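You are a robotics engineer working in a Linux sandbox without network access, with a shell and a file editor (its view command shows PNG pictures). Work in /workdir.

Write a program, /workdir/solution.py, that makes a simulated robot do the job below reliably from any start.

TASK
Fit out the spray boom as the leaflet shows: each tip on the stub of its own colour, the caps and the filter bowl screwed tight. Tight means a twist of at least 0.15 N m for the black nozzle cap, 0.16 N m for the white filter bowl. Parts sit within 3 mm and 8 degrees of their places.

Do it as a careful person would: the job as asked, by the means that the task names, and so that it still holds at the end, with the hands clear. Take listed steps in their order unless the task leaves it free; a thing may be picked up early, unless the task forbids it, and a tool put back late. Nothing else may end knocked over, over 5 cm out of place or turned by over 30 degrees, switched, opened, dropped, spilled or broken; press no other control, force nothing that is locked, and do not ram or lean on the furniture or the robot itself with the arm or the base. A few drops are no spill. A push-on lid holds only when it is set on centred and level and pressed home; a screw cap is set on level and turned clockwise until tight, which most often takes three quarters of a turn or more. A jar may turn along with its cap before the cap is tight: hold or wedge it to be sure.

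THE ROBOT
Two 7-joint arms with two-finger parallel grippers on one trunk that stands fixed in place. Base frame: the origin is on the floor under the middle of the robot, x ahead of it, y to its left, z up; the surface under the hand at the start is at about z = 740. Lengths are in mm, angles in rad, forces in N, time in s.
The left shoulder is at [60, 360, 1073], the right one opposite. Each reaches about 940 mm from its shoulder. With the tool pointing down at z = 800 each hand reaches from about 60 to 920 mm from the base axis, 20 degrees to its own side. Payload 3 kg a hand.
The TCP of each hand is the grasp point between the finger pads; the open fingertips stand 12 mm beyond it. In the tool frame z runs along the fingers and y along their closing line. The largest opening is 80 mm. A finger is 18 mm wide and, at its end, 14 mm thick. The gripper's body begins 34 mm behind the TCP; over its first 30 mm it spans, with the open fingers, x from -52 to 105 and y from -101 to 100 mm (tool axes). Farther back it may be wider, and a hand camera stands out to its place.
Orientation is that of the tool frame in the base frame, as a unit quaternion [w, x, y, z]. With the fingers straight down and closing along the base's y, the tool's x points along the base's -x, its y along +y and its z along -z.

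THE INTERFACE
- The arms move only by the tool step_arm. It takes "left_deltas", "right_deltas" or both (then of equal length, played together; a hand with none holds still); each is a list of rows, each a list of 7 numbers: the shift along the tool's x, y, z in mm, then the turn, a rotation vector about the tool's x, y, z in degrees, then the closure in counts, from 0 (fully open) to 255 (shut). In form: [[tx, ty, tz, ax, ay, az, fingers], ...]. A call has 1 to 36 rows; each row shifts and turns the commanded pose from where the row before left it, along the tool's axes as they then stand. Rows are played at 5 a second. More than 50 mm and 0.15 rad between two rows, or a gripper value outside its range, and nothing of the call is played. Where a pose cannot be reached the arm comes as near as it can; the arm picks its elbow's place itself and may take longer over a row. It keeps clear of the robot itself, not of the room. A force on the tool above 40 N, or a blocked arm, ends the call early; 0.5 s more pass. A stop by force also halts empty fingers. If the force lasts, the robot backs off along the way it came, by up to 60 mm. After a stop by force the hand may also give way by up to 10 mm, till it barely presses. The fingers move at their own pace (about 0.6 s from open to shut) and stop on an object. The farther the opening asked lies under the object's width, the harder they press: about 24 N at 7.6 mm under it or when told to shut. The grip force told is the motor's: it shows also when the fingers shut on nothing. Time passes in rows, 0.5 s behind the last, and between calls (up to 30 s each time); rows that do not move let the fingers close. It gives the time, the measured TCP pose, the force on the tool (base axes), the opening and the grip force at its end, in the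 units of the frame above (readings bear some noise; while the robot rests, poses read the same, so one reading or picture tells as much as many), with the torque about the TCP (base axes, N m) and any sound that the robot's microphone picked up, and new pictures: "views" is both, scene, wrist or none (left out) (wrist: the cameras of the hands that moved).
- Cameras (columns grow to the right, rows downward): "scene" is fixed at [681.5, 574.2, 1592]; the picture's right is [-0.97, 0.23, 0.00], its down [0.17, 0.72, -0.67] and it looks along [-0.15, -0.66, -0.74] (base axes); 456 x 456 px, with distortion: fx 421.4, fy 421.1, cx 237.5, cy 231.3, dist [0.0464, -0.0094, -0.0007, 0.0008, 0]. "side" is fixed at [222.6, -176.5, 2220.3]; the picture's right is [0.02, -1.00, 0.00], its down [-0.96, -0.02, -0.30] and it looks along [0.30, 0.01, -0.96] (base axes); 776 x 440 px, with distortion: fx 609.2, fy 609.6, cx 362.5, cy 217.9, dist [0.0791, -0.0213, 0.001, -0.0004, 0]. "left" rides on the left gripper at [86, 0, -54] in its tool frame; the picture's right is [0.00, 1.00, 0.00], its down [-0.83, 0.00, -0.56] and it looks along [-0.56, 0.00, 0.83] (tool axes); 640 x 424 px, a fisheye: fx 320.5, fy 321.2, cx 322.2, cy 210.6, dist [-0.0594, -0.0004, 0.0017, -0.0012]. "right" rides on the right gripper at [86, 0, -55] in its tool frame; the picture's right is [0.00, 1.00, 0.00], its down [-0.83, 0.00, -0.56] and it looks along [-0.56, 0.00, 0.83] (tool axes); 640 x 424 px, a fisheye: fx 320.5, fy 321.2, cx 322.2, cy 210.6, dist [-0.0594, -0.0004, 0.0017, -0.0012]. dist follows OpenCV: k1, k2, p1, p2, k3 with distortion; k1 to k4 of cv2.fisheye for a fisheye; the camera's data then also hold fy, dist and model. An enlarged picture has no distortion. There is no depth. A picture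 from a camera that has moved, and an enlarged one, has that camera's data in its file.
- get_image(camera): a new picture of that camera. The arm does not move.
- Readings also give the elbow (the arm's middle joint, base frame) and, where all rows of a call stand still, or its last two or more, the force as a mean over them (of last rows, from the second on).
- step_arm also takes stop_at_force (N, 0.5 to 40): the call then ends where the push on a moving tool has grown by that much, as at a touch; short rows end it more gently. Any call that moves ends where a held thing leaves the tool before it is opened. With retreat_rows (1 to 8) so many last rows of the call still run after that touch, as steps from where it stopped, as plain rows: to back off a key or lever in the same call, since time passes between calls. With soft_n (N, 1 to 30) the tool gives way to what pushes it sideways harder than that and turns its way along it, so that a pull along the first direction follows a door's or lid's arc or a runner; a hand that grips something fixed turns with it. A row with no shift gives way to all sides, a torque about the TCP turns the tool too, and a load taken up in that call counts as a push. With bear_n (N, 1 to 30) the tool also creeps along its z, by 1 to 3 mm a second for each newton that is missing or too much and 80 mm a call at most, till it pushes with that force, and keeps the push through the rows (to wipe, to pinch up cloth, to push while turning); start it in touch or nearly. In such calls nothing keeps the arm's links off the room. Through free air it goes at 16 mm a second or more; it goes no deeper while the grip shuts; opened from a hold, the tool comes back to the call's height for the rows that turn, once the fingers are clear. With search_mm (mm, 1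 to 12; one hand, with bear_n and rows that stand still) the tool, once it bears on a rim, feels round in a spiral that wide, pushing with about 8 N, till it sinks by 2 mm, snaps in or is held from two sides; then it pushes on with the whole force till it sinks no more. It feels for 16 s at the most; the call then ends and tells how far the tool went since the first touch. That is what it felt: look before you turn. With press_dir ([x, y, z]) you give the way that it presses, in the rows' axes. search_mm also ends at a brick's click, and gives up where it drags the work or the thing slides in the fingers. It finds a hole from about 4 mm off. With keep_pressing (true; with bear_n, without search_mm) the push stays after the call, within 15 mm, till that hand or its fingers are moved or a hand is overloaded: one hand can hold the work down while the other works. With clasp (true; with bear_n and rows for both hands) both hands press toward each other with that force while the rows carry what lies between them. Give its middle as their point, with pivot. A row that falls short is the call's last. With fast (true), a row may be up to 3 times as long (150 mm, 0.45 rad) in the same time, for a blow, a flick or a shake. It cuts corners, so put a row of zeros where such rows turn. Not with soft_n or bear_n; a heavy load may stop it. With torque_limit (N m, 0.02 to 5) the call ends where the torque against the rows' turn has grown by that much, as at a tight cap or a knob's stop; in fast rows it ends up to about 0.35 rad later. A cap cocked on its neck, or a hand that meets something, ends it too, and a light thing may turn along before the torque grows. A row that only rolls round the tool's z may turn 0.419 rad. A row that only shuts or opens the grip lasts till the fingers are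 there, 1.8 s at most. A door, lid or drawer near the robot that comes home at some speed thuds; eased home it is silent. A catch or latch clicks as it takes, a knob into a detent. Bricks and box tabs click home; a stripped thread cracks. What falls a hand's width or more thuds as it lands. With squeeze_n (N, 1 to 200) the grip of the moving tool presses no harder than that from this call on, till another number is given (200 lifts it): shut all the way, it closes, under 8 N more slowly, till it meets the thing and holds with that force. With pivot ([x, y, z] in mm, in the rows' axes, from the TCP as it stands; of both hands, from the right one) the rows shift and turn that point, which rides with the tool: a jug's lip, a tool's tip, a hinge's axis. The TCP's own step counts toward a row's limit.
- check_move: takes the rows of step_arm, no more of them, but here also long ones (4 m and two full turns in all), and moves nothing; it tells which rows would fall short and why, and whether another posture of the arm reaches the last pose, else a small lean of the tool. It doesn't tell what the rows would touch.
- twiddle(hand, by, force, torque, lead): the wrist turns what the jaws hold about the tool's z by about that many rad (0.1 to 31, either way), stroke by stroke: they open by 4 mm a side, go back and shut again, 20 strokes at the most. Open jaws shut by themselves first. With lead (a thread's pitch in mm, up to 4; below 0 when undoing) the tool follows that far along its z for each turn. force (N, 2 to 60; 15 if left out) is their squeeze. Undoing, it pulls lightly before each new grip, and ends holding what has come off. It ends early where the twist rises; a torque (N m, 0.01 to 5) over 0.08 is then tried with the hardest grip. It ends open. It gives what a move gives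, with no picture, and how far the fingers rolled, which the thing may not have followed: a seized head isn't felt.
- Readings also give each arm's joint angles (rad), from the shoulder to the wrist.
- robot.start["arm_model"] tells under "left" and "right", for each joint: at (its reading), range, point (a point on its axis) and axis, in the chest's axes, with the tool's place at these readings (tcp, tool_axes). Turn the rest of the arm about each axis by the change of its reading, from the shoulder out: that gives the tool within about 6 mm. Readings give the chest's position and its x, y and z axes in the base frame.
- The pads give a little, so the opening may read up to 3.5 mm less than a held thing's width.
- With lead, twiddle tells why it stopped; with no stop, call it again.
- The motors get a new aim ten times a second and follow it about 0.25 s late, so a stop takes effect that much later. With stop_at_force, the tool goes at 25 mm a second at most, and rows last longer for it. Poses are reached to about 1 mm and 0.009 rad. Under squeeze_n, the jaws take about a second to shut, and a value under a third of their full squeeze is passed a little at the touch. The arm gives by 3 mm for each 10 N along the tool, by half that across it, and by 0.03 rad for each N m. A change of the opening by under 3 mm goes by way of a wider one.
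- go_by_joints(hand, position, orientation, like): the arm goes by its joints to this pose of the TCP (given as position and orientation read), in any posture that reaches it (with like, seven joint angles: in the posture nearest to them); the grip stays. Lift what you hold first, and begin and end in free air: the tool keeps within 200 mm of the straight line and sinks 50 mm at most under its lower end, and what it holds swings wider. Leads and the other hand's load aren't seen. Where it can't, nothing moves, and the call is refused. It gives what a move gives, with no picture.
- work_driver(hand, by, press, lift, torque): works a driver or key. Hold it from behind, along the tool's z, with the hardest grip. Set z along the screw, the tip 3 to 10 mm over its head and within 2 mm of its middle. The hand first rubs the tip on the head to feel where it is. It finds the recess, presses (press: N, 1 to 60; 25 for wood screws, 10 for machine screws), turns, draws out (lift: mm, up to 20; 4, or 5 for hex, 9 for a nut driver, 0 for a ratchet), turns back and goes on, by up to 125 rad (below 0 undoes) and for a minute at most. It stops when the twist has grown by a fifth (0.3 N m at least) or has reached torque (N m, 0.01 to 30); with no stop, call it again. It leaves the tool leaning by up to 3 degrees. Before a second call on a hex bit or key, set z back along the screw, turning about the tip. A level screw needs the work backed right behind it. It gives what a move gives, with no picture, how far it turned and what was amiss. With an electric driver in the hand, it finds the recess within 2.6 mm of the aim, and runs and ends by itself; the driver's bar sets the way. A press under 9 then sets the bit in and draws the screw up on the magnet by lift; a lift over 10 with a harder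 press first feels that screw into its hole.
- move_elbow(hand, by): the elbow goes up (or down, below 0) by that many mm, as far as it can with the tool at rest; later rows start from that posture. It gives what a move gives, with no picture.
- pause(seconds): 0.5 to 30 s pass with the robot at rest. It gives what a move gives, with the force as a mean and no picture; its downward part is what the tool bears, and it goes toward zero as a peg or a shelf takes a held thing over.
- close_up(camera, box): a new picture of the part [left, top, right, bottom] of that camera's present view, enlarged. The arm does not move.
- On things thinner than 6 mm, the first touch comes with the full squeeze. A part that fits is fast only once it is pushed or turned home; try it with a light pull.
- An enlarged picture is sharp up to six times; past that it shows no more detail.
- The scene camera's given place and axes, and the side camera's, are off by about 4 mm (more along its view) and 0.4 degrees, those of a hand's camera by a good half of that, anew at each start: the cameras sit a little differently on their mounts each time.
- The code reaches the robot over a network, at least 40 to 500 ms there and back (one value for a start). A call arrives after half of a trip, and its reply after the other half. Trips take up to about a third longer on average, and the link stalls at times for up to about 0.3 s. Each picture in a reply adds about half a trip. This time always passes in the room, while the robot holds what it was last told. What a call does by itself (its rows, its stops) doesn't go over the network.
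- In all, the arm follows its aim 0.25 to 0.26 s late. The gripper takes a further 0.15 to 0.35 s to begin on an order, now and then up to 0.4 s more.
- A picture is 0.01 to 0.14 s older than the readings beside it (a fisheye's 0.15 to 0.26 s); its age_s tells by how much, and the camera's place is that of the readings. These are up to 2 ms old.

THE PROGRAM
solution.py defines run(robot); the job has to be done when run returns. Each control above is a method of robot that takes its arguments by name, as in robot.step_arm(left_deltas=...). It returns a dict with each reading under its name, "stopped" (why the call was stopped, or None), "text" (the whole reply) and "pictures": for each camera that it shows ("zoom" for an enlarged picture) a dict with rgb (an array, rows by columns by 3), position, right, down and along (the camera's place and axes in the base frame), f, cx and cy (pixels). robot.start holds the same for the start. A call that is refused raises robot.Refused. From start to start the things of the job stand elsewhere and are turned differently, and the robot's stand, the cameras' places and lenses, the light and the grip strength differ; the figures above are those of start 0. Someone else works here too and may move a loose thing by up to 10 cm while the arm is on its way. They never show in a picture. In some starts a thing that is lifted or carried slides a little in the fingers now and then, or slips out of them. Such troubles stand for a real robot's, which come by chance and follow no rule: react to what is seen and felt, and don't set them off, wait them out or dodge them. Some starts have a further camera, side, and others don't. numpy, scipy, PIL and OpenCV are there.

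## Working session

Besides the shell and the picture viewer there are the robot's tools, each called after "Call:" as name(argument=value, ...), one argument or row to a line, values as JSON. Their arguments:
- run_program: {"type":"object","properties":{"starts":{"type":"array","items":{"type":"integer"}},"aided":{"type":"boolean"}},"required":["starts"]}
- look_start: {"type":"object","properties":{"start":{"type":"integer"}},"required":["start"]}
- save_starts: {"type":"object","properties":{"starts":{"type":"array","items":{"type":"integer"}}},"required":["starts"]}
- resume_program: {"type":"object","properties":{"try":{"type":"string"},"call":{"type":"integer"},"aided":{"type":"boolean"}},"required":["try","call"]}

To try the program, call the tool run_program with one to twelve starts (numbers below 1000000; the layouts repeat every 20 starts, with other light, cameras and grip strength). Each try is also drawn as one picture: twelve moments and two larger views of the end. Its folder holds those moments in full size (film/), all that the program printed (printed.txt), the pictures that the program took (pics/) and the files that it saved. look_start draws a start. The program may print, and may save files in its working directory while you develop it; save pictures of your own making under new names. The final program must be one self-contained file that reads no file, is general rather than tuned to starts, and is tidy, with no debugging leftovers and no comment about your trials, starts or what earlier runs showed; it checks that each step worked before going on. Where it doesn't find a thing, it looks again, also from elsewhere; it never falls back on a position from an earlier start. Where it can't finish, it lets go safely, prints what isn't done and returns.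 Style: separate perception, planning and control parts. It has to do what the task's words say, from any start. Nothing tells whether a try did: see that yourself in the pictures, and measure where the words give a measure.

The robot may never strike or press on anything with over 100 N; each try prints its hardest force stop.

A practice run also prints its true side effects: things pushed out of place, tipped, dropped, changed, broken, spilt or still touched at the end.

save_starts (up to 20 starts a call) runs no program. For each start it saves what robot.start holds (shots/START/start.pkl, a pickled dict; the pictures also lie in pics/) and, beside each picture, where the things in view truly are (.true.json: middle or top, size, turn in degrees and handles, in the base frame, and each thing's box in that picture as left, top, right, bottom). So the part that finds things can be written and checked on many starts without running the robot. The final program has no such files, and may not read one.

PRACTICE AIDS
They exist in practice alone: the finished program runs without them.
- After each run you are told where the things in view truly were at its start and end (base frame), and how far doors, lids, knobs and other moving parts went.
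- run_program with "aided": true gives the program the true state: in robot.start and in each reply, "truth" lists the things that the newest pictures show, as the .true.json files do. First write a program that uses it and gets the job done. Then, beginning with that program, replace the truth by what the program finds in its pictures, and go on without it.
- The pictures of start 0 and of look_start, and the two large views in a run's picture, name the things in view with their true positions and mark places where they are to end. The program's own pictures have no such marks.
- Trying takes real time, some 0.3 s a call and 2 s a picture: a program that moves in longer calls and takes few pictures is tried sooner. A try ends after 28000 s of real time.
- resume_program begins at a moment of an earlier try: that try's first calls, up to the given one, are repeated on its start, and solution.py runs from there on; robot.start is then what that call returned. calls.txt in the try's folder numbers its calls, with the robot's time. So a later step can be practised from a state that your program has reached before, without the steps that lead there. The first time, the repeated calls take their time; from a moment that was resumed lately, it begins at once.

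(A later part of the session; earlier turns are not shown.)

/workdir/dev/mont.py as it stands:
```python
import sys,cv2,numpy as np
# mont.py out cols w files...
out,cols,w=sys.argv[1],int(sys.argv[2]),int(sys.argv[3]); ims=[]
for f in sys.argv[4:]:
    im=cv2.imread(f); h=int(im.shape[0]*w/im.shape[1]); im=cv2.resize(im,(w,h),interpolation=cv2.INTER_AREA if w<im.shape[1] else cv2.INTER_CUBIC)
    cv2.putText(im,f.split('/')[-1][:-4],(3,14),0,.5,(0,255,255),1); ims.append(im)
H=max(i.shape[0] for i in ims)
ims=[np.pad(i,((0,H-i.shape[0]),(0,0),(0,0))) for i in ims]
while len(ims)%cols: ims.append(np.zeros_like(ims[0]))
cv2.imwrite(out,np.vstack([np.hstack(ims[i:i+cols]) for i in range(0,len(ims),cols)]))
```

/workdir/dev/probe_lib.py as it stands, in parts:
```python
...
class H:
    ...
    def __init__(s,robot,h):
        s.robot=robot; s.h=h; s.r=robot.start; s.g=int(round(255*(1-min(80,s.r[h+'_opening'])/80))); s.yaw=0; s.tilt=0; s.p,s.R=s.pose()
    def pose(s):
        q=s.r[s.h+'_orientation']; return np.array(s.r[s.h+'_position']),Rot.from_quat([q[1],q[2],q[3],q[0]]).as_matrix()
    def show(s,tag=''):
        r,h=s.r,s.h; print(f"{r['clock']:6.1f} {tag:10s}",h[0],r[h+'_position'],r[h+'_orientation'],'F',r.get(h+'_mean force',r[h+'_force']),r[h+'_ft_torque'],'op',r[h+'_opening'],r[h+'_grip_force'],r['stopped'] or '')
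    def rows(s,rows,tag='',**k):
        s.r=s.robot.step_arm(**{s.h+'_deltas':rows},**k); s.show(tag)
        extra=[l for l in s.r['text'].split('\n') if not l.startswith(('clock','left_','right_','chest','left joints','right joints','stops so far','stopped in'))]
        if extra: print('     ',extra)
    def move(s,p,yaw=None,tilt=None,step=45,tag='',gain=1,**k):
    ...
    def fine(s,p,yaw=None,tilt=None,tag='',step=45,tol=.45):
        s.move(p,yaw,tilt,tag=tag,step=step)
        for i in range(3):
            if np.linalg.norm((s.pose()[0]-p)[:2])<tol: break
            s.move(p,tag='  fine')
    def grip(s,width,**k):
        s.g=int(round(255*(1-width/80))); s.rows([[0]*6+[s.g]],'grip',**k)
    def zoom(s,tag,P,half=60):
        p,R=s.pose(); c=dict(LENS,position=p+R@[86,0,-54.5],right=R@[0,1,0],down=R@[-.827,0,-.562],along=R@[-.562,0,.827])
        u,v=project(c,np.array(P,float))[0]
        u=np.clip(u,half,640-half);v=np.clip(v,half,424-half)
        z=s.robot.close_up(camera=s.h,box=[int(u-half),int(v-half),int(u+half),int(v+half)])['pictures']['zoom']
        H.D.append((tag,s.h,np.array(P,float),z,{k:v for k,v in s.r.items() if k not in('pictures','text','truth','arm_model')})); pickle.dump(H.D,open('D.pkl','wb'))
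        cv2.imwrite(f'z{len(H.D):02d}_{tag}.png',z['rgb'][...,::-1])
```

```bash
cd /workdir; cut -c1-150 runs/014_start0/printed.txt | grep -A1 -B1 -E 'insert|still'; tail -1 runs/014_start0/calls.txt; python3 dev/mont.py dev/m.png 7 280 runs/014_start0/z*.png
```

```text
  13.1   fine     l [649.6, -31.5, 848.3] [0.0, 0.0, 1.0, 0.0] F [-0.1, 0.6, 0.1] [-0.01, -0.01, -0.01] op 13.1 15.5 
  15.4 insert     l [649.1, -31.8, 828.2] [0.0, 0.0, 1.0, 0.0] F [-0.3, -0.4, -0.3] [-0.01, 0.01, 0.0] op 13.1 15.3 
  16.8 grip       l [649.1, -31.7, 828.1] [0.0, 0.0, 1.0, 0.0] F [-0.18, -0.14, 0.32] [0.01, 0.0, -0.02] op 24.4 0.1 
--
  34.5   fine     l [649.4, -31.0, 838.7] [0.0, 0.0, 1.0, 0.0] F [-0.1, -0.1, -0.3] [0.0, 0.01, 0.01] op 13.2 14.2 
  36.2 insert     l [649.8, -31.5, 828.2] [0.0, 0.0, 1.0, 0.0] F [-0.1, -0.1, 0.7] [0.02, -0.02, -0.02] op 13.2 14.0 
  37.6 grip       l [649.4, -31.5, 827.1] [0.0, 0.0, 1.0, 0.0] F [-0.03, -0.31, 0.65] [0.02, 0.01, 0.01] op 24.2 0.0 
--
  53.1            l [649.7, -31.5, 843.8] [0.217, -0.001, 0.976, 0.0] F [-0.5, -0.6, 0.3] [-0.01, -0.03, -0.02] op 18.8 13.6 
  55.2 insert     l [649.9, -31.4, 833.2] [0.215, 0.003, 0.977, -0.001] F [-0.4, 0.9, -0.2] [0.01, -0.03, 0.01] op 18.8 13.7 stopped in row 5 (left ha
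  56.8 grip       l [649.9, -31.4, 833.2] [0.215, 0.003, 0.977, -0.001] F [0.04, 0.04, -0.2] [0.01, 0.0, 0.0] op 28.6 0.0 
--
  73.7   fine     l [650.1, -109.7, 847.4] [0.001, -0.002, 1.0, 0.002] F [0.0, -0.5, 0.0] [-0.04, -0.03, 0.0] op 20.9 14.5 
  76.0 insert     l [650.3, -109.6, 834.4] [0.001, -0.003, 1.0, 0.002] F [0.0, 0.2, 1.1] [0.0, -0.03, 0.01] op 20.9 14.4 stopped in row 6 (left hand):
  77.4 grip       l [650.2, -109.5, 834.3] [0.0, 0.002, 1.0, -0.002] F [-0.21, -0.04, 0.34] [0.0, 0.02, -0.02] op 32.1 0.0 
--
  99.6   fine     r [651.1, -31.2, 855.8] [0.0, -0.001, 1.0, 0.0] F [0.6, 0.0, 0.2] [0.0, -0.01, 0.0] op 31.1 15.1 
 102.5 insert     r [650.9, -31.7, 831.1] [0.0, -0.001, 1.0, -0.001] F [-0.6, -0.7, 0.5] [-0.03, 0.01, 0.02] op 31.4 14.9 stopped in row 10 (right han
 104.1 still      r [650.9, -31.8, 831.2] [0.0, 0.003, 1.0, 0.0] F [-1.25, -2.18, 0.62] [-0.15, 0.06, 0.05] op 31.4 14.6 
97 104.1 s step_arm
```

View /workdir/dev/m.png

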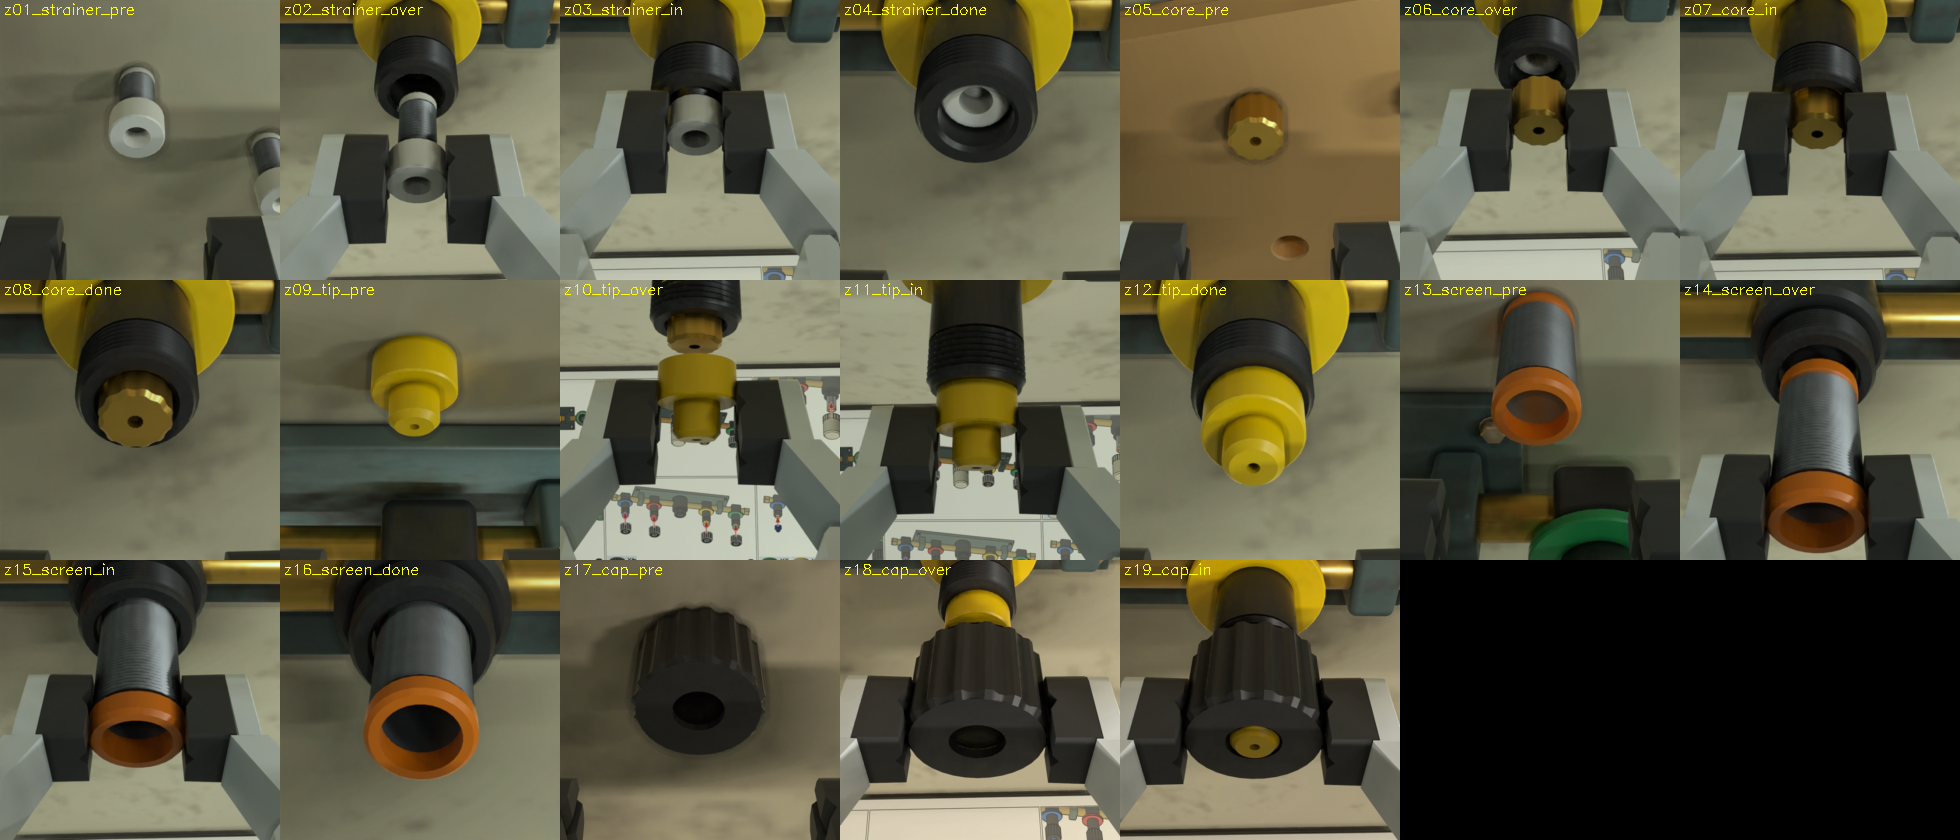

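```bash
cd /workdir; cp dev/probe_lib.py solution.py; cat >> solution.py <<'EOF'
def run(robot):
    R=H(robot,'right'); R.g=255; Y=[649.8,-31.4]
    R.r=robot.twiddle(hand='right',by=15,force=15,torque=0.25,lead=2); R.show('tw'); print(R.r['text'])
    R.zoom('tw',[*Y,820],90)
    R.p,R.R=R.pose(); R.g=int(255*(1-R.r['right_opening']/80))
    R.yaw=np.degrees(np.arctan2(-R.R[1,0],-R.R[0,0])); print(R.yaw)
    R.move([*Y,870],yaw=0); R.zoom('capdone',[*Y,820],70)
    N=np.array([649.8,-109.5]); B=np.array([767.2,-575.2])
    R.grip(58); R.move([*Y,920]); R.move([*B,920]); R.move([*B,840]); R.zoom('bowl_pre',[*B,770],100)
    R.move([*B,850],yaw=-60); R.zoom('bowl_pre',[*B,770],100); R.move([*B,840],yaw=0)
    R.fine([*B,785],step=15); R.grip(0,squeeze_n=20); R.zoom('bowl_grip',[*B,770],130)
    R.move([*B,930]); R.move([*N,930]); R.fine([*N,885]); R.zoom('bowl_over',[*N,850],130)
    R.move([*N,830],step=3,stop_at_force=4,tag='insert'); R.zoom('bowl_in',[*N,820],130)
    R.r=robot.twiddle(hand='right',by=15,force=15,torque=0.25,lead=2); R.show('tw'); print(R.r['text'])
    R.zoom('tw',[*N,820],130)
    R.p,R.R=R.pose(); R.g=int(255*(1-R.r['right_opening']/80))
    R.yaw=np.degrees(np.arctan2(-R.R[1,0],-R.R[0,0])); print(R.yaw)
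    R.move([*N,890],yaw=0); R.zoom('bowldone',[*N,820],100)
EOF
```

```text
(no output)
```

Call:
resume_program(
  try="014_start0",
  call=97,
)

```text
start 0: the program ran to its end; ended at 266 s after 29 calls; force stops 0; side effects: none; picture: runs/015_start0/film.png
truly, at the start (base frame, mm): white nozzle strainer middle [556.0, 291.0, 753.0], turned -171.0 degrees; brass swirl core middle [674.0, 263.0, 766.0], turned -79.0 degrees; green nozzle tip middle [604.0, -283.0, 748.0], turned 124.0 degrees; white nozzle strainer middle [554.0, 104.0, 753.0], turned 9.0 degrees; brass swirl core middle [683.0, 218.0, 766.0], turned -79.0 degrees; yellow nozzle tip middle [588.0, -36.0, 748.0], turned 121.0 degrees; white nozzle strainer middle [484.0, 53.0, 753.0], turned -52.0 degrees; brass swirl core middle [692.0, 173.0, 766.0], turned -79.0 degrees; red nozzle tip middle [617.0, -617.0, 748.0], turned -71.0 degrees; white nozzle strainer middle [577.0, 144.0, 753.0], turned -161.0 degrees; brass swirl core middle [700.0, 128.0, 766.0], turned -79.0 degrees; blue nozzle tip middle [707.0, -299.0, 748.0], turned -74.0 degrees; orange filter screen middle [588.0, 36.0, 762.0], turned -105.0 degrees; black nozzle cap middle [727.0, -201.0, 751.0], turned 145.0 degrees; black nozzle cap middle [476.0, -402.0, 751.0], turned -101.0 degrees; black nozzle cap middle [866.0, -247.0, 751.0], turned -99.0 degrees
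truly, at the end (base frame, mm): white nozzle strainer middle [556.0, 291.0, 753.0], turned -171.0 degrees; brass swirl core middle [674.0, 263.0, 766.0], turned -79.0 degrees; green nozzle tip middle [604.0, -283.0, 748.0], turned 124.0 degrees; white nozzle strainer middle [650.0, -32.0, 797.0], turned 11.0 degrees; brass swirl core middle [650.0, -32.0, 816.0], turned -68.0 degrees; yellow nozzle tip middle [650.0, -32.0, 825.0], turned 135.0 degrees; white nozzle strainer middle [484.0, 53.0, 753.0], turned -52.0 degrees; brass swirl core middle [692.0, 173.0, 766.0], turned -79.0 degrees; red nozzle tip middle [617.0, -617.0, 748.0], turned -71.0 degrees; white nozzle strainer middle [577.0, 144.0, 753.0], turned -161.0 degrees; brass swirl core middle [700.0, 128.0, 766.0], turned -79.0 degrees; blue nozzle tip middle [707.0, -299.0, 748.0], turned -74.0 degrees; orange filter screen middle [650.0, -110.0, 814.0], turned -105.0 degrees; black nozzle cap middle [727.0, -201.0, 751.0], turned 145.0 degrees; black nozzle cap middle [650.0, -32.0, 818.0], turned 117.0 degrees; black nozzle cap middle [866.0, -247.0, 751.0], turned -99.0 degrees
, -0.02] op 57.8 0.0 
 184.3            r [766.6, -575.1, 785.7] [-0.001, 0.001, 1.0, -0.001] F [-0.5, -0.5, 0.5] [0.0, 0.0, 0.02] op 57.8 0.1 
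 185.3   fine     r [767.5, -575.3, 784.4] [-0.001, 0.001, 1.0, -0.001] F [0.5, 0.0, 0.1] [0.0, -0.02, 0.0] op 57.8 0.1 
 186.9 grip       r [767.5, -575.4, 784.4] [-0.001, 0.001, 1.0, -0.001] F [0.0, 0.1, 0.27] [0.0, 0.01, -0.02] op 41.8 18.7 
 188.6            r [767.6, -574.5, 929.9] [0.0, 0.001, 1.0, -0.001] F [1.0, 0.3, -0.5] [0.01, 0.01, 0.0] op 41.8 18.3 
 191.4            r [648.9, -110.0, 930.9] [0.002, -0.002, 1.0, 0.002] F [0.8, -0.3, -0.5] [0.05, 0.03, 0.01] op 41.8 17.9 
 192.4            r [648.7, -109.0, 885.1] [0.002, -0.002, 1.0, -0.002] F [0.2, -0.1, 0.0] [-0.01, 0.02, 0.01] op 41.8 18.2 
 193.2   fine     r [648.9, -109.2, 885.4] [0.002, -0.002, 1.0, -0.001] F [0.6, -1.2, -0.6] [0.0, 0.0, 0.02] op 41.8 18.1 
 194.1   fine     r [648.9, -109.2, 885.4] [0.002, -0.002, 1.0, -0.002] F [0.2, 1.2, 0.0] [0.01, -0.02, 0.0] op 41.8 18.3 
 194.9   fine     r [650.1, -109.5, 884.5] [-0.003, 0.003, 1.0, 0.0] F [0.7, -0.1, -0.3] [-0.01, 0.04, 0.02] op 41.8 17.7 
 199.2 insert     r [648.9, -109.9, 839.1] [-0.003, 0.002, 1.0, 0.0] F [0.4, 0.1, 0.0] [0.0, -0.02, 0.06] op 41.5 17.4 stopped in row 17 (right hand): the force on the tool changed by as much as was asked; the commanded pose now lies on the row's line, as far along as the tool got
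 264.0 tw         r [650.2, -109.7, 837.0] [-0.004, -0.341, 0.94, 0.004] F [0.22, 0.31, 0.03] [0.01, -0.01, 0.02] op 63.2 0.1 
clock: 264.0
left_position: [402.1, 420.1, 1030.1]
left_orientation: [-0.001, 0.002, 1.0, 0.001]
left_force: [-0.1, 0.3, 0.3]
left_mean force: [0.03, -0.07, -0.1]
left_ft_torque: [-0.01, 0.04, 0.03]
left_opening: 31.8
left_grip_force: 0.2
left_joint angles: [0.014, -0.593, -0.187, 2.744, -0.127, 0.99, -0.075]
left_elbow: [-50.4, 376.6, 1381.8]
right_position: [650.2, -109.7, 837.0]
right_orientation: [-0.004, -0.341, 0.94, 0.004]
right_force: [-0.4, -0.1, 0.7]
right_mean force: [0.22, 0.31, 0.03]
right_ft_torque: [0.01, -0.01, 0.02]
right_opening: 63.2
right_grip_force: 0.1
right_joint angles: [0.311, 0.6, 0.094, 1.852, -0.07, 0.698, -0.255]
right_elbow: [290.8, -277.7, 1285.9]
chest position: [-0.0, 0.1, 1072.7]
chest axes: [[1.0, 0.0, 0.0], [0.0, 1.0, 0.0], [0.0, 0.0, 1.0]]
fingers rolled: 14.992
strokes: 7
39.87950299212299
 266.1            r [648.6, -109.8, 890.7] [0.002, -0.002, 1.0, 0.001] F [-0.2, 0.0, 0.1] [-0.01, -0.01, -0.01] op 63.2 0.1
```

```bash
cd /workdir; cut -c1-200 runs/015_start0/printed.txt | head -26 | grep -v -E '^left|^chest'; python3 dev/mont.py dev/m.png 5 380 runs/015_start0/z*.png
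```

```text
 167.6 tw         r [649.7, -32.2, 832.6] [0.002, -0.341, 0.94, 0.002] F [0.0, 0.02, 0.02] [0.03, 0.0, -0.03] op 48.3 0.1 
clock: 167.6
right_position: [649.7, -32.2, 832.6]
right_orientation: [0.002, -0.341, 0.94, 0.002]
right_force: [-0.7, -0.2, 0.2]
right_mean force: [0.0, 0.02, 0.02]
right_ft_torque: [0.03, 0.0, -0.03]
right_opening: 48.3
right_grip_force: 0.1
right_joint angles: [0.368, 0.695, 0.157, 1.703, -0.141, 0.749, -0.103]
right_elbow: [305.0, -252.7, 1265.5]
fingers rolled: 14.992
strokes: 7
39.877744034969766
 169.7            r [650.7, -31.2, 869.6] [0.0, 0.0, 1.0, -0.002] F [0.7, 0.0, 0.5] [-0.02, 0.01, -0.01] op 48.3 0.0 
```

View /workdir/dev/m.png

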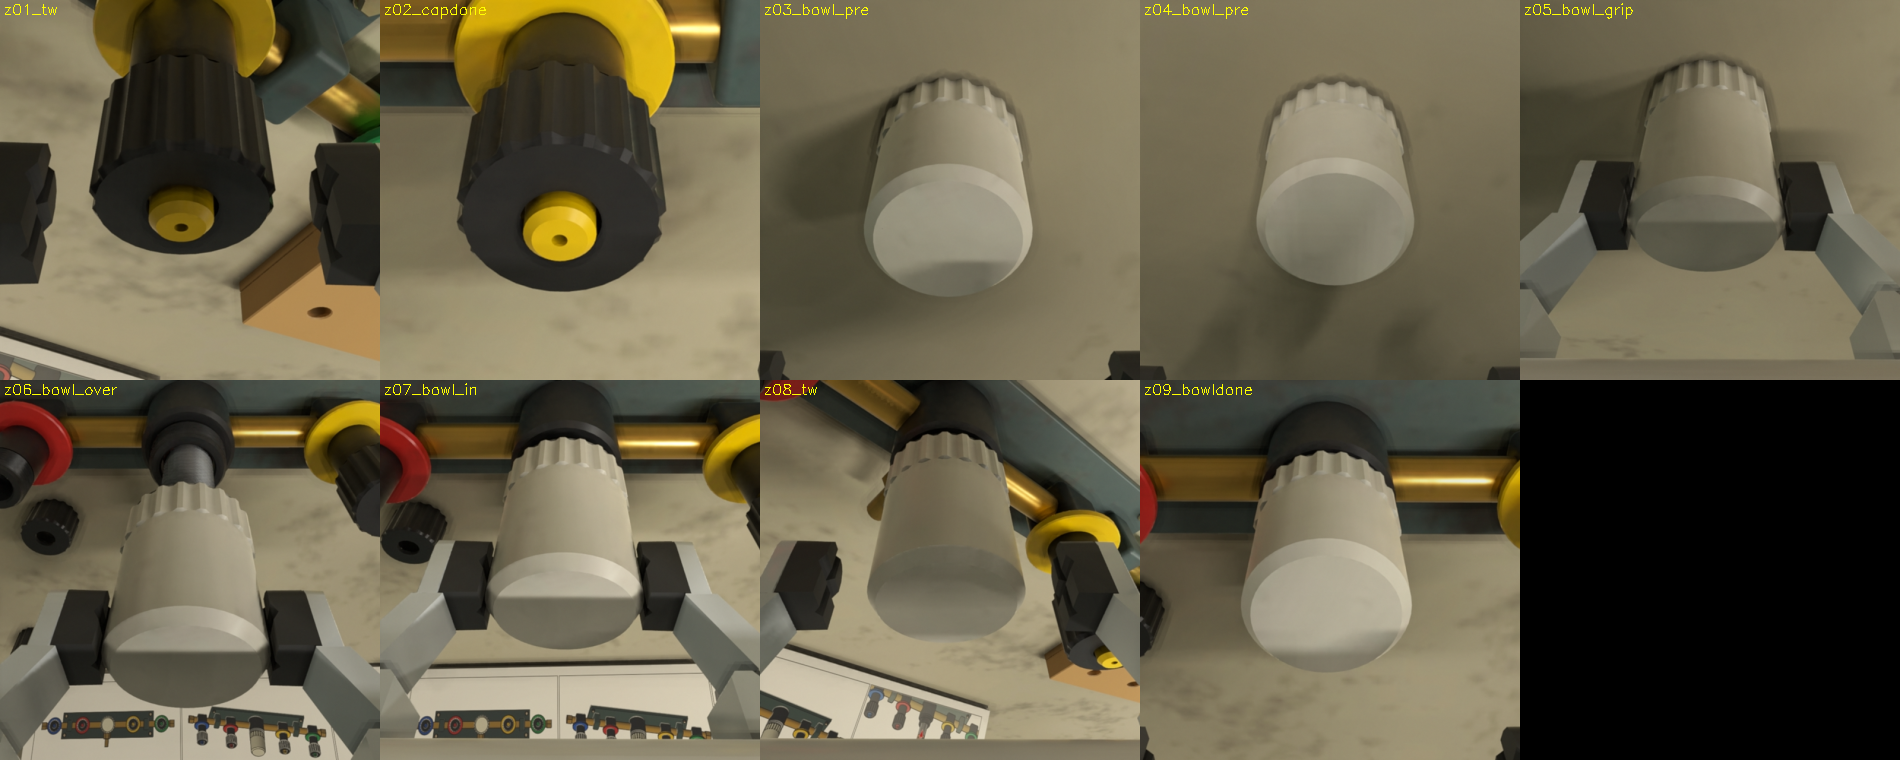

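```bash
cd /workdir; tail -5 runs/015_start0/calls.txt; cp dev/probe_lib.py solution.py; cat >> solution.py <<'EOF'
def run(robot):
    R=H(robot,'right'); Y=[649.8,-31.4]; N=np.array([649.8,-109.5])
    for T,z,w in ((N,834,58),(Y,827,46)):
        R.grip(w); R.move([*T,890]); R.fine([*T,z],step=15)
        for i in range(3):
            R.r=robot.twiddle(hand='right',by=15,force=15,torque=0.22,lead=1.3); R.show('tw'); t=[l for l in R.r['text'].split('\n') if not l.startswith(('left','right','chest','clock'))]; print(t, [k for k in R.r if not k.startswith(('left','right','chest'))])
            if R.r['fingers rolled']<14.5: break
        R.zoom('tw',[*T,820],130)
        R.p,R.R=R.pose(); R.g=int(255*(1-R.r['right_opening']/80))
        R.yaw=np.degrees(np.arctan2(-R.R[1,0],-R.R[0,0])); print(R.yaw)
        R.move([*T,z-1],yaw=20)
        R.grip(0,squeeze_n=200)
        R.rows([[0]*6+[255]]*3,'still')
        for i in range(3):
            R.rows([[0,0,0,0,0,1.5,255]]*12,'turn',torque_limit=.22); print(R.r['stopped'])
            R.rows([[0]*6+[255]]*3,'still')
            if R.r['right_ft_torque'][2]>.2: break
        R.grip(w); R.p,R.R=R.pose(); R.yaw=np.degrees(np.arctan2(-R.R[1,0],-R.R[0,0]))
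        R.move([*T,880],yaw=0); R.zoom('done',[*T,820],100)
EOF
```

```text
122 199.3 s close_up
123 264.0 s twiddle
124 264.1 s close_up
125 266.1 s step_arm
126 266.2 s close_up
```

Call:
resume_program(
  try="015_start0",
  call=126,
)

```text
start 0: the program ran to its end; ended at 374 s after 38 calls; force stops 0; side effects: none; picture: runs/016_start0/film.png
truly, at the start (base frame, mm): white nozzle strainer middle [556.0, 291.0, 753.0], turned -171.0 degrees; brass swirl core middle [674.0, 263.0, 766.0], turned -79.0 degrees; green nozzle tip middle [604.0, -283.0, 748.0], turned 124.0 degrees; white nozzle strainer middle [554.0, 104.0, 753.0], turned 9.0 degrees; brass swirl core middle [683.0, 218.0, 766.0], turned -79.0 degrees; yellow nozzle tip middle [588.0, -36.0, 748.0], turned 121.0 degrees; white nozzle strainer middle [484.0, 53.0, 753.0], turned -52.0 degrees; brass swirl core middle [692.0, 173.0, 766.0], turned -79.0 degrees; red nozzle tip middle [617.0, -617.0, 748.0], turned -71.0 degrees; white nozzle strainer middle [577.0, 144.0, 753.0], turned -161.0 degrees; brass swirl core middle [700.0, 128.0, 766.0], turned -79.0 degrees; blue nozzle tip middle [707.0, -299.0, 748.0], turned -74.0 degrees; orange filter screen middle [588.0, 36.0, 762.0], turned -105.0 degrees; black nozzle cap middle [727.0, -201.0, 751.0], turned 145.0 degrees; black nozzle cap middle [476.0, -402.0, 751.0], turned -101.0 degrees; black nozzle cap middle [866.0, -247.0, 751.0], turned -99.0 degrees
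truly, at the end (base frame, mm): white nozzle strainer middle [556.0, 291.0, 753.0], turned -171.0 degrees; brass swirl core middle [674.0, 263.0, 766.0], turned -79.0 degrees; green nozzle tip middle [604.0, -283.0, 748.0], turned 124.0 degrees; yellow nozzle tip middle [650.0, -32.0, 824.0], turned 134.0 degrees; white nozzle strainer middle [484.0, 53.0, 753.0], turned -52.0 degrees; brass swirl core middle [692.0, 173.0, 766.0], turned -79.0 degrees; red nozzle tip middle [617.0, -617.0, 748.0], turned -71.0 degrees; white nozzle strainer middle [577.0, 144.0, 753.0], turned -161.0 degrees; brass swirl core middle [700.0, 128.0, 766.0], turned -79.0 degrees; blue nozzle tip middle [707.0, -299.0, 748.0], turned -74.0 degrees; orange filter screen middle [650.0, -110.0, 814.0], turned -105.0 degrees; black nozzle cap middle [727.0, -201.0, 751.0], turned 145.0 degrees; black nozzle cap middle [650.0, -32.0, 817.0], turned 142.0 degrees; black nozzle cap middle [866.0, -247.0, 751.0], turned -99.0 degrees; black nozzle cap middle [552.0, -262.0, 751.0], turned 14.0 degrees; white filter bowl middle [650.0, -110.0, 815.0], turned 30.0 degrees
.8] [0.001, 0.001, 1.0, 0.001] F [-0.2, 0.1, 0.4] [-0.01, -0.01, -0.01] op 45.7 0.1 
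 356.9 tw         r [650.4, -30.9, 825.3] [0.002, -0.438, 0.899, 0.002] F [-0.12, 0.08, -0.05] [-0.02, 0.04, 0.0] op 49.1 0.0 the twist at the wrist rose to the torque asked for
['fingers rolled: 5.847', 'strokes: 5', 'stopped: the twist at the wrist rose to the torque asked for'] ['stopped', 'text', 'clock', 'fingers rolled', 'strokes', 'pictures']
51.95114682441921
 358.8            r [649.6, -31.9, 825.5] [0.0, -0.174, 0.985, 0.001] F [0.5, -0.3, -0.3] [0.0, 0.0, -0.03] op 49.1 0.0 
 360.9 grip       r [649.6, -32.0, 825.4] [0.0, -0.174, 0.985, 0.0] F [0.31, -0.28, 0.05] [-0.04, 0.08, -0.01] op 31.8 23.6 
 362.2 still      r [649.6, -32.0, 825.4] [0.0, -0.175, 0.985, 0.001] F [0.37, -1.44, 0.49] [-0.18, -0.13, -0.14] op 31.8 24.2 
 366.1 turn       r [649.9, -31.9, 825.2] [-0.001, -0.084, 0.996, -0.001] F [0.4, 0.4, -0.1] [-0.14, 0.02, -0.2] op 31.3 24.2 stopped in row 9 (right hand): the torque grew by the amount asked; the commanded pose is now the measured one
stopped in row 9 (right hand): the torque grew by the amount asked; the commanded pose is now the measured one
 367.3 still      r [649.9, -31.9, 825.2] [-0.001, -0.086, 0.996, -0.001] F [0.03, 0.01, 0.2] [-0.08, -0.12, -0.15] op 31.3 24.5 
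 368.6 turn       r [650.0, -31.9, 825.2] [-0.001, -0.082, 0.997, 0.0] F [0.7, 0.2, 1.0] [-0.11, 0.07, -0.06] op 31.3 23.6 stopped in row 3 (right hand): the torque grew by the amount asked; the commanded pose is now the measured one
stopped in row 3 (right hand): the torque grew by the amount asked; the commanded pose is now the measured one
 369.8 still      r [650.0, -31.9, 825.2] [-0.001, -0.085, 0.996, 0.0] F [-0.01, 0.06, 0.26] [-0.02, -0.15, -0.06] op 31.3 24.0 
 370.8 turn       r [650.0, -31.9, 825.1] [-0.001, -0.08, 0.997, 0.0] F [-0.4, -0.1, 0.4] [-0.02, 0.03, -0.29] op 31.3 23.8 stopped in row 2 (right hand): the torque grew by the amount asked; the commanded pose is now the measured one
stopped in row 2 (right hand): the torque grew by the amount asked; the commanded pose is now the measured one
 372.0 still      r [650.0, -31.9, 825.1] [-0.001, -0.082, 0.997, 0.0] F [-0.08, 0.1, 0.18] [0.19, -0.05, 0.05] op 31.3 24.1 
 373.2 grip       r [650.1, -31.9, 825.2] [-0.001, -0.082, 0.997, 0.0] F [0.24, 0.02, -0.27] [0.01, 0.02, -0.02] op 46.4 0.1 
 374.2            r [649.2, -30.5, 879.9] [0.001, 0.001, 1.0, 0.001] F [-0.6, 0.9, -0.1] [0.0, 0.03, -0.01] op 46.4 0.0
```

```bash
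cd /workdir; cut -c1-190 runs/016_start0/printed.txt | head -26 | grep -v '^stopped'; python3 dev/mont.py dev/m.png 4 400 runs/016_start0/z*.png
```

```text
 266.6 grip       r [648.9, -109.9, 889.8] [0.003, -0.002, 1.0, 0.005] F [-0.24, -0.08, 0.06] [0.02, 0.0, 0.01] op 58.6 0.0 
 267.5            r [649.6, -109.0, 889.8] [0.001, -0.002, 1.0, -0.002] F [-0.6, 0.2, -0.2] [-0.02, -0.03, 0.02] op 58.6 0.0 
 269.1            r [650.6, -109.6, 833.7] [0.001, -0.002, 1.0, -0.002] F [0.2, 0.2, 0.5] [0.01, -0.01, 0.01] op 58.6 0.0 
 269.9   fine     r [650.4, -109.6, 833.8] [0.001, -0.002, 1.0, -0.002] F [-0.3, 0.4, -0.1] [-0.01, 0.03, 0.02] op 58.6 0.1 
 270.7   fine     r [650.5, -109.6, 833.8] [0.001, -0.002, 1.0, -0.002] F [-0.2, 0.4, 0.3] [0.01, -0.02, -0.01] op 58.6 0.1 
 271.6   fine     r [649.7, -109.3, 833.7] [0.001, -0.002, 1.0, -0.002] F [-0.1, 1.3, -0.6] [0.02, 0.02, 0.01] op 58.6 0.1 
 299.4 tw         r [650.1, -109.8, 833.3] [0.004, -0.204, 0.979, 0.0] F [0.06, -0.1, -0.14] [0.03, 0.01, 0.0] op 64.5 0.1 the twist at the wrist rose to the torque asked for
['fingers rolled: 3.334', 'strokes: 4', 'stopped: the twist at the wrist rose to the torque asked for'] ['stopped', 'text', 'clock', 'fingers rolled', 'strokes', 'pictures']
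23.541618153935904
 300.6            r [649.4, -109.8, 833.4] [0.0, -0.172, 0.985, 0.002] F [-0.3, -0.8, -0.6] [-0.01, -0.01, 0.02] op 64.5 0.1 
 302.3 grip       r [649.2, -110.2, 833.5] [0.0, -0.172, 0.985, 0.002] F [-0.83, -1.62, 0.5] [0.01, 0.03, -0.04] op 40.8 23.8 
 303.5 still      r [649.2, -110.2, 833.5] [0.0, -0.171, 0.985, 0.001] F [-1.65, -2.34, 0.92] [0.02, -0.06, -0.04] op 40.8 23.7 
 304.6 turn       r [649.1, -110.2, 833.5] [0.0, -0.158, 0.987, 0.001] F [-0.3, -0.2, 1.0] [0.02, 0.0, -0.18] op 41.0 23.7 stopped in row 3 (right hand): the torque grew by the amount asked;
 305.9 still      r [649.1, -110.2, 833.5] [0.0, -0.158, 0.987, 0.001] F [-0.04, 0.13, 0.07] [0.01, 0.01, -0.21] op 41.0 24.0 
 307.0 turn       r [649.1, -110.2, 833.4] [0.0, -0.147, 0.989, 0.001] F [-0.5, 1.6, 0.3] [-0.02, 0.03, -0.2] op 41.0 24.1 stopped in row 3 (right hand): the torque grew by the amount asked;
 308.2 still      r [649.1, -110.2, 833.4] [0.0, -0.147, 0.989, 0.001] F [-0.32, 0.26, 0.26] [0.02, 0.0, -0.18] op 41.0 23.9 
 309.3 turn       r [649.1, -110.2, 833.4] [0.0, -0.14, 0.99, 0.001] F [-1.1, 0.7, 0.9] [-0.05, -0.01, -0.19] op 41.0 24.1 stopped in row 3 (right hand): the torque grew by the amount asked;
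 310.5 still      r [649.1, -110.2, 833.4] [0.0, -0.14, 0.99, 0.001] F [0.01, 0.2, -0.25] [0.03, -0.02, -0.19] op 41.0 24.0 
 311.8 grip       r [649.2, -110.3, 833.4] [0.0, -0.144, 0.99, 0.001] F [0.16, 0.18, -0.09] [0.01, -0.02, -0.02] op 57.8 0.0 
 313.1            r [649.8, -109.2, 879.9] [0.0, 0.0, 1.0, -0.003] F [0.4, -0.3, -0.6] [0.0, -0.03, -0.01] op 57.8 0.1 
 314.6 grip       r [649.7, -109.0, 879.6] [0.0, -0.001, 1.0, -0.003] F [-0.17, 0.24, -0.08] [0.03, 0.0, 0.0] op 45.7 0.2 
 315.8            r [649.8, -30.8, 890.6] [0.001, 0.001, 1.0, 0.0] F [-0.9, -0.3, -0.2] [0.02, -0.08, -0.02] op 45.7 0.1 
 317.5            r [649.8, -30.9, 827.2] [0.001, 0.001, 1.0, 0.001] F [0.0, 0.0, -0.6] [-0.01, -0.02, -0.01] op 45.7 0.0 
```

View /workdir/dev/m.png

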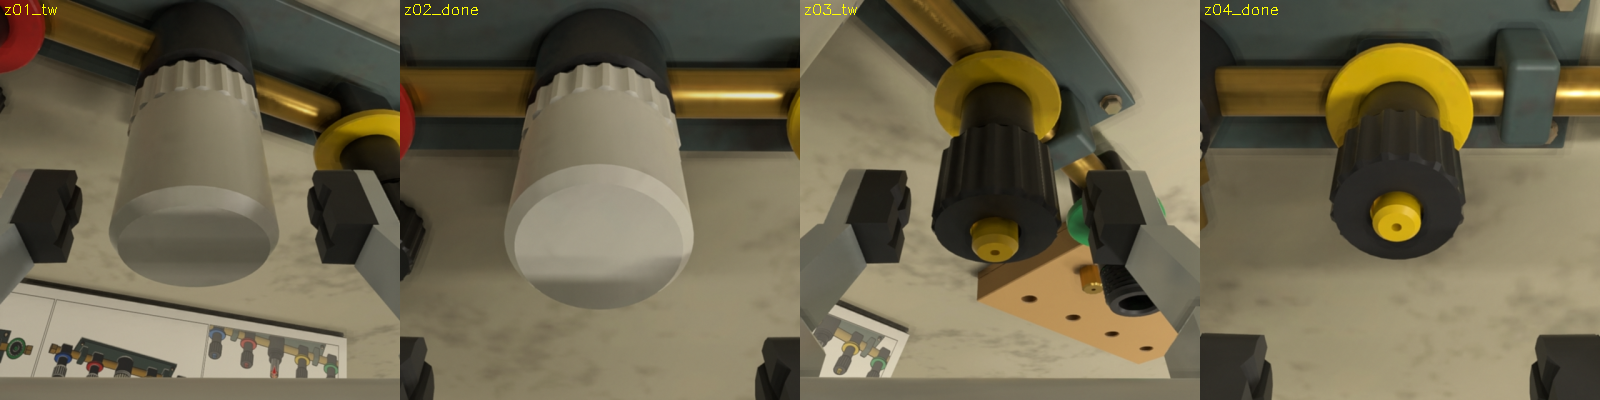

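```bash
cd /workdir; cp dev/probe_lib.py solution.py; cat >> solution.py <<'EOF'
def run(robot):
    R=H(robot,'right'); Y=[649.8,-31.4]; N=np.array([649.8,-109.5])
    def tr(T):
        r=robot.get_image(camera='right')
        th=r['truth']; th=th['things'] if isinstance(th,dict) else th
        print('   truth',[(t['name'][-4:],t['centre'][2],t['yaw']) for t in th if np.hypot(t['centre'][0]-T[0],t['centre'][1]-T[1])<5])
    for T,z,w in ((Y,825,46),(N,833,58)):
        R.grip(w); R.move([*T,890],yaw=0); R.fine([*T,z],step=15); tr(T)
        for tq in (.15,.22,.3,.3,.4,.6,1.):
            R.r=robot.twiddle(hand='right',by=2,force=15,torque=tq,lead=1.25); t=[l for l in R.r['text'].split('\n') if not l.startswith(('left','right','chest','clock'))]; print(tq,R.r['clock'],t)
            tr(T)
        R.p,R.R=R.pose(); R.g=int(255*(1-R.r['right_opening']/80))
        R.yaw=np.degrees(np.arctan2(-R.R[1,0],-R.R[0,0]))
        R.move([*T,890])
EOF
tail -1 runs/016_start0/calls.txt
```

```text
164 374.4 s close_up
```

Call:
resume_program(
  try="016_start0",
  call=164,
  aided=true,
)

```text
start 0: the program crashed; ended at 372 s after 2 calls; force stops 0; side effects: none; picture: runs/017_start0/film.png
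truly, at the start (base frame, mm): white nozzle strainer middle [556.0, 291.0, 753.0], turned -171.0 degrees; brass swirl core middle [674.0, 263.0, 766.0], turned -79.0 degrees; green nozzle tip middle [604.0, -283.0, 748.0], turned 124.0 degrees; white nozzle strainer middle [554.0, 104.0, 753.0], turned 9.0 degrees; brass swirl core middle [683.0, 218.0, 766.0], turned -79.0 degrees; yellow nozzle tip middle [588.0, -36.0, 748.0], turned 121.0 degrees; white nozzle strainer middle [484.0, 53.0, 753.0], turned -52.0 degrees; brass swirl core middle [692.0, 173.0, 766.0], turned -79.0 degrees; red nozzle tip middle [617.0, -617.0, 748.0], turned -71.0 degrees; white nozzle strainer middle [577.0, 144.0, 753.0], turned -161.0 degrees; brass swirl core middle [700.0, 128.0, 766.0], turned -79.0 degrees; blue nozzle tip middle [707.0, -299.0, 748.0], turned -74.0 degrees; orange filter screen middle [588.0, 36.0, 762.0], turned -105.0 degrees; black nozzle cap middle [727.0, -201.0, 751.0], turned 145.0 degrees; black nozzle cap middle [476.0, -402.0, 751.0], turned -101.0 degrees; black nozzle cap middle [866.0, -247.0, 751.0], turned -99.0 degrees
truly, at the end (base frame, mm): white nozzle strainer middle [556.0, 291.0, 753.0], turned -171.0 degrees; brass swirl core middle [674.0, 263.0, 766.0], turned -79.0 degrees; green nozzle tip middle [604.0, -283.0, 748.0], turned 124.0 degrees; yellow nozzle tip middle [650.0, -32.0, 824.0], turned 135.0 degrees; white nozzle strainer middle [484.0, 53.0, 753.0], turned -52.0 degrees; brass swirl core middle [692.0, 173.0, 766.0], turned -79.0 degrees; red nozzle tip middle [617.0, -617.0, 748.0], turned -71.0 degrees; white nozzle strainer middle [577.0, 144.0, 753.0], turned -161.0 degrees; brass swirl core middle [700.0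, 128.0, 766.0], turned -79.0 degrees; blue nozzle tip middle [707.0, -299.0, 748.0], turned -74.0 degrees; black nozzle cap middle [727.0, -201.0, 751.0], turned 145.0 degrees; black nozzle cap middle [650.0, -32.0, 817.0], turned 139.0 degrees; black nozzle cap middle [866.0, -247.0, 751.0], turned -99.0 degrees; black nozzle cap middle [552.0, -262.0, 751.0], turned 14.0 degrees; white filter bowl middle [650.0, -110.0, 815.0], turned 29.0 degrees; strainer board middle [715.0, 201.0, 750.0], turned -79.0 degrees
 371.8 grip       r [648.7, -31.2, 880.4] [0.002, -0.195, 0.981, -0.002] F [0.15, -0.03, 0.07] [0.03, 0.0, -0.03] op 45.9 0.2 
Traceback (most recent call last):
  File "solution.py", line 62, in run
    R.grip(w); R.move([*T,890],yaw=0); R.fine([*T,z],step=15); tr(T)
               ~~~~~~^^^^^^^^^^^^^^^^
  File "solution.py", line 37, in move
    s.rows(rows,tag,**k)
    ~~~~~~^^^^^^^^^^^^^^
  File "solution.py", line 24, in rows
    s.r=s.robot.step_arm(**{s.h+'_deltas':rows},**k); s.show(tag)
        ~~~~~~~~~~~~~~~~^^^^^^^^^^^^^^^^^^^^^^^^^^^^
Refused: row 1 steps farther than a row can; nothing moved
```

```bash
cd /workdir; grep -E 'truth|rolled' runs/017_start0/printed.txt | cut -c1-200
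```

```text
(no output)
```

```bash
cd /workdir; sed -i 's/s.p,s.R=s.pose()$/s.p,s.R=s.pose(); s.yaw=np.degrees(np.arctan2(-s.R[0,1],s.R[1,1]))/' dev/probe_lib.py solution.py; grep -n "arctan2(-s.R" solution.py
```

```text
18:        s.robot=robot; s.h=h; s.r=robot.start; s.g=int(round(255*(1-min(80,s.r[h+'_opening'])/80))); s.yaw=0; s.tilt=0; s.p,s.R=s.pose(); s.yaw=np.degrees(np.arctan2(-s.R[0,1],s.R[1,1]))
```

Call:
resume_program(
  try="016_start0",
  call=164,
  aided=true,
)

```text
start 0: the program ran to its end; ended at 628 s after 40 calls; force stops 0; side effects: none; picture: runs/018_start0/film.png
truly, at the start (base frame, mm): white nozzle strainer middle [556.0, 291.0, 753.0], turned -171.0 degrees; brass swirl core middle [674.0, 263.0, 766.0], turned -79.0 degrees; green nozzle tip middle [604.0, -283.0, 748.0], turned 124.0 degrees; white nozzle strainer middle [554.0, 104.0, 753.0], turned 9.0 degrees; brass swirl core middle [683.0, 218.0, 766.0], turned -79.0 degrees; yellow nozzle tip middle [588.0, -36.0, 748.0], turned 121.0 degrees; white nozzle strainer middle [484.0, 53.0, 753.0], turned -52.0 degrees; brass swirl core middle [692.0, 173.0, 766.0], turned -79.0 degrees; red nozzle tip middle [617.0, -617.0, 748.0], turned -71.0 degrees; white nozzle strainer middle [577.0, 144.0, 753.0], turned -161.0 degrees; brass swirl core middle [700.0, 128.0, 766.0], turned -79.0 degrees; blue nozzle tip middle [707.0, -299.0, 748.0], turned -74.0 degrees; orange filter screen middle [588.0, 36.0, 762.0], turned -105.0 degrees; black nozzle cap middle [727.0, -201.0, 751.0], turned 145.0 degrees; black nozzle cap middle [476.0, -402.0, 751.0], turned -101.0 degrees; black nozzle cap middle [866.0, -247.0, 751.0], turned -99.0 degrees
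truly, at the end (base frame, mm): white nozzle strainer middle [556.0, 291.0, 753.0], turned -171.0 degrees; brass swirl core middle [674.0, 263.0, 766.0], turned -79.0 degrees; green nozzle tip middle [604.0, -283.0, 748.0], turned 124.0 degrees; yellow nozzle tip middle [650.0, -32.0, 824.0], turned 134.0 degrees; white nozzle strainer middle [484.0, 53.0, 753.0], turned -52.0 degrees; brass swirl core middle [692.0, 173.0, 766.0], turned -79.0 degrees; red nozzle tip middle [617.0, -617.0, 748.0], turned -71.0 degrees; white nozzle strainer middle [577.0, 144.0, 753.0], turned -161.0 degrees; brass swirl core middle [700.0, 128.0, 766.0], turned -79.0 degrees; blue nozzle tip middle [707.0, -299.0, 748.0], turned -74.0 degrees; black nozzle cap middle [727.0, -201.0, 751.0], turned 145.0 degrees; black nozzle cap middle [650.0, -32.0, 817.0], turned 134.0 degrees; black nozzle cap middle [866.0, -247.0, 751.0], turned -99.0 degrees; black nozzle cap middle [552.0, -262.0, 751.0], turned 14.0 degrees; white filter bowl middle [650.0, -110.0, 815.0], turned 21.0 degrees; strainer board middle [715.0, 201.0, 750.0], turned -79.0 degrees
e asked for']
   truth [(' tip', 824.0, 135.0), (' cap', 817.0, 141.0)]
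0.22 401.4 ['fingers rolled: 0.0', 'strokes: 2', 'stopped: the twist at the wrist rose to the torque asked for']
   truth [(' tip', 824.0, 135.0), (' cap', 817.0, 141.0)]
0.3 414.4 ['fingers rolled: 0.017', 'strokes: 2', 'stopped: the twist at the wrist rose to the torque asked for']
   truth [(' tip', 824.0, 135.0), (' cap', 817.0, 139.0)]
0.3 432.2 ['fingers rolled: 2.007', 'strokes: 3']
   truth [(' tip', 824.0, 134.0), (' cap', 817.0, 136.0)]
0.4 456.9 ['fingers rolled: 2.007', 'strokes: 3']
   truth [(' tip', 824.0, 134.0), (' cap', 817.0, 135.0)]
0.6 483.0 ['fingers rolled: 2.007', 'strokes: 3']
   truth [(' tip', 824.0, 134.0), (' cap', 817.0, 134.0)]
1.0 507.6 ['fingers rolled: 2.007', 'strokes: 3']
   truth [(' tip', 824.0, 134.0), (' cap', 817.0, 134.0)]
 508.8            r [649.9, -32.5, 889.7] [0.002, 0.32, 0.947, 0.0] F [0.5, -0.3, -0.3] [-0.02, 0.0, 0.0] op 49.8 0.0 
 510.1 grip       r [649.8, -32.4, 889.9] [0.002, 0.32, 0.947, 0.0] F [0.15, -0.15, -0.05] [0.01, 0.0, 0.02] op 57.6 0.0 
 511.8            r [648.9, -109.8, 890.5] [0.001, -0.001, 1.0, 0.0] F [0.1, -0.7, 0.1] [0.03, 0.02, -0.02] op 57.6 0.1 
 513.3            r [650.3, -109.5, 832.7] [0.0, 0.0, 1.0, 0.0] F [-0.6, -0.5, 0.3] [0.0, 0.01, 0.03] op 57.6 0.1 
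 514.1   fine     r [650.2, -109.6, 832.7] [0.001, 0.0, 1.0, 0.0] F [-0.1, 0.0, 0.7] [0.01, -0.02, 0.01] op 57.6 0.1 
   truth [('bowl', 815.0, 29.0)]
0.15 526.9 ['fingers rolled: 0.0', 'strokes: 2', 'stopped: the twist at the wrist rose to the torque asked for']
   truth [('bowl', 815.0, 27.0)]
0.22 540.0 ['fingers rolled: 0.017', 'strokes: 2', 'stopped: the twist at the wrist rose to the torque asked for']
   truth [('bowl', 815.0, 23.0)]
0.3 554.3 ['fingers rolled: 0.035', 'strokes: 2', 'stopped: the twist at the wrist rose to the torque asked for']
   truth [('bowl', 815.0, 23.0)]
0.3 568.5 ['fingers rolled: 0.035', 'strokes: 2', 'stopped: the twist at the wrist rose to the torque asked for']
   truth [('bowl', 815.0, 23.0)]
0.4 581.8 ['fingers rolled: 0.035', 'strokes: 2', 'stopped: the twist at the wrist rose to the torque asked for']
   truth [('bowl', 815.0, 22.0)]
0.6 600.9 ['fingers rolled: 2.007', 'strokes: 2']
   truth [('bowl', 815.0, 21.0)]
1.0 626.9 ['fingers rolled: 2.007', 'strokes: 3']
   truth [('bowl', 815.0, 21.0)]
 628.1            r [650.3, -109.5, 889.8] [0.0, 0.597, 0.802, 0.001] F [0.0, -0.3, -0.2] [-0.01, 0.04, -0.01] op 62.8 0.1
```

```bash
cd /workdir; grep -E 'truth|rolled' runs/018_start0/printed.txt | cut -c1-200
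```

```text
   truth [(' tip', 824.0, 135.0), (' cap', 817.0, 139.0)]
0.15 388.3 ['fingers rolled: 0.0', 'strokes: 2', 'stopped: the twist at the wrist rose to the torque asked for']
   truth [(' tip', 824.0, 135.0), (' cap', 817.0, 141.0)]
0.22 401.4 ['fingers rolled: 0.0', 'strokes: 2', 'stopped: the twist at the wrist rose to the torque asked for']
   truth [(' tip', 824.0, 135.0), (' cap', 817.0, 141.0)]
0.3 414.4 ['fingers rolled: 0.017', 'strokes: 2', 'stopped: the twist at the wrist rose to the torque asked for']
   truth [(' tip', 824.0, 135.0), (' cap', 817.0, 139.0)]
0.3 432.2 ['fingers rolled: 2.007', 'strokes: 3']
   truth [(' tip', 824.0, 134.0), (' cap', 817.0, 136.0)]
0.4 456.9 ['fingers rolled: 2.007', 'strokes: 3']
   truth [(' tip', 824.0, 134.0), (' cap', 817.0, 135.0)]
0.6 483.0 ['fingers rolled: 2.007', 'strokes: 3']
   truth [(' tip', 824.0, 134.0), (' cap', 817.0, 134.0)]
1.0 507.6 ['fingers rolled: 2.007', 'strokes: 3']
   truth [(' tip', 824.0, 134.0), (' cap', 817.0, 134.0)]
   truth [('bowl', 815.0, 29.0)]
0.15 526.9 ['fingers rolled: 0.0', 'strokes: 2', 'stopped: the twist at the wrist rose to the torque asked for']
   truth [('bowl', 815.0, 27.0)]
0.22 540.0 ['fingers rolled: 0.017', 'strokes: 2', 'stopped: the twist at the wrist rose to the torque asked for']
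   truth [('bowl', 815.0, 23.0)]
0.3 554.3 ['fingers rolled: 0.035', 'strokes: 2', 'stopped: the twist at the wrist rose to the torque asked for']
   truth [('bowl', 815.0, 23.0)]
0.3 568.5 ['fingers rolled: 0.035', 'strokes: 2', 'stopped: the twist at the wrist rose to the torque asked for']
   truth [('bowl', 815.0, 23.0)]
0.4 581.8 ['fingers rolled: 0.035', 'strokes: 2', 'stopped: the twist at the wrist rose to the torque asked for']
   truth [('bowl', 815.0, 22.0)]
0.6 600.9 ['fingers rolled: 2.007', 'strokes: 2']
   truth [('bowl', 815.0, 21.0)]
1.0 626.9 ['fingers rolled: 2.007', 'strokes: 3']
   truth [('bowl', 815.0, 21.0)]
```

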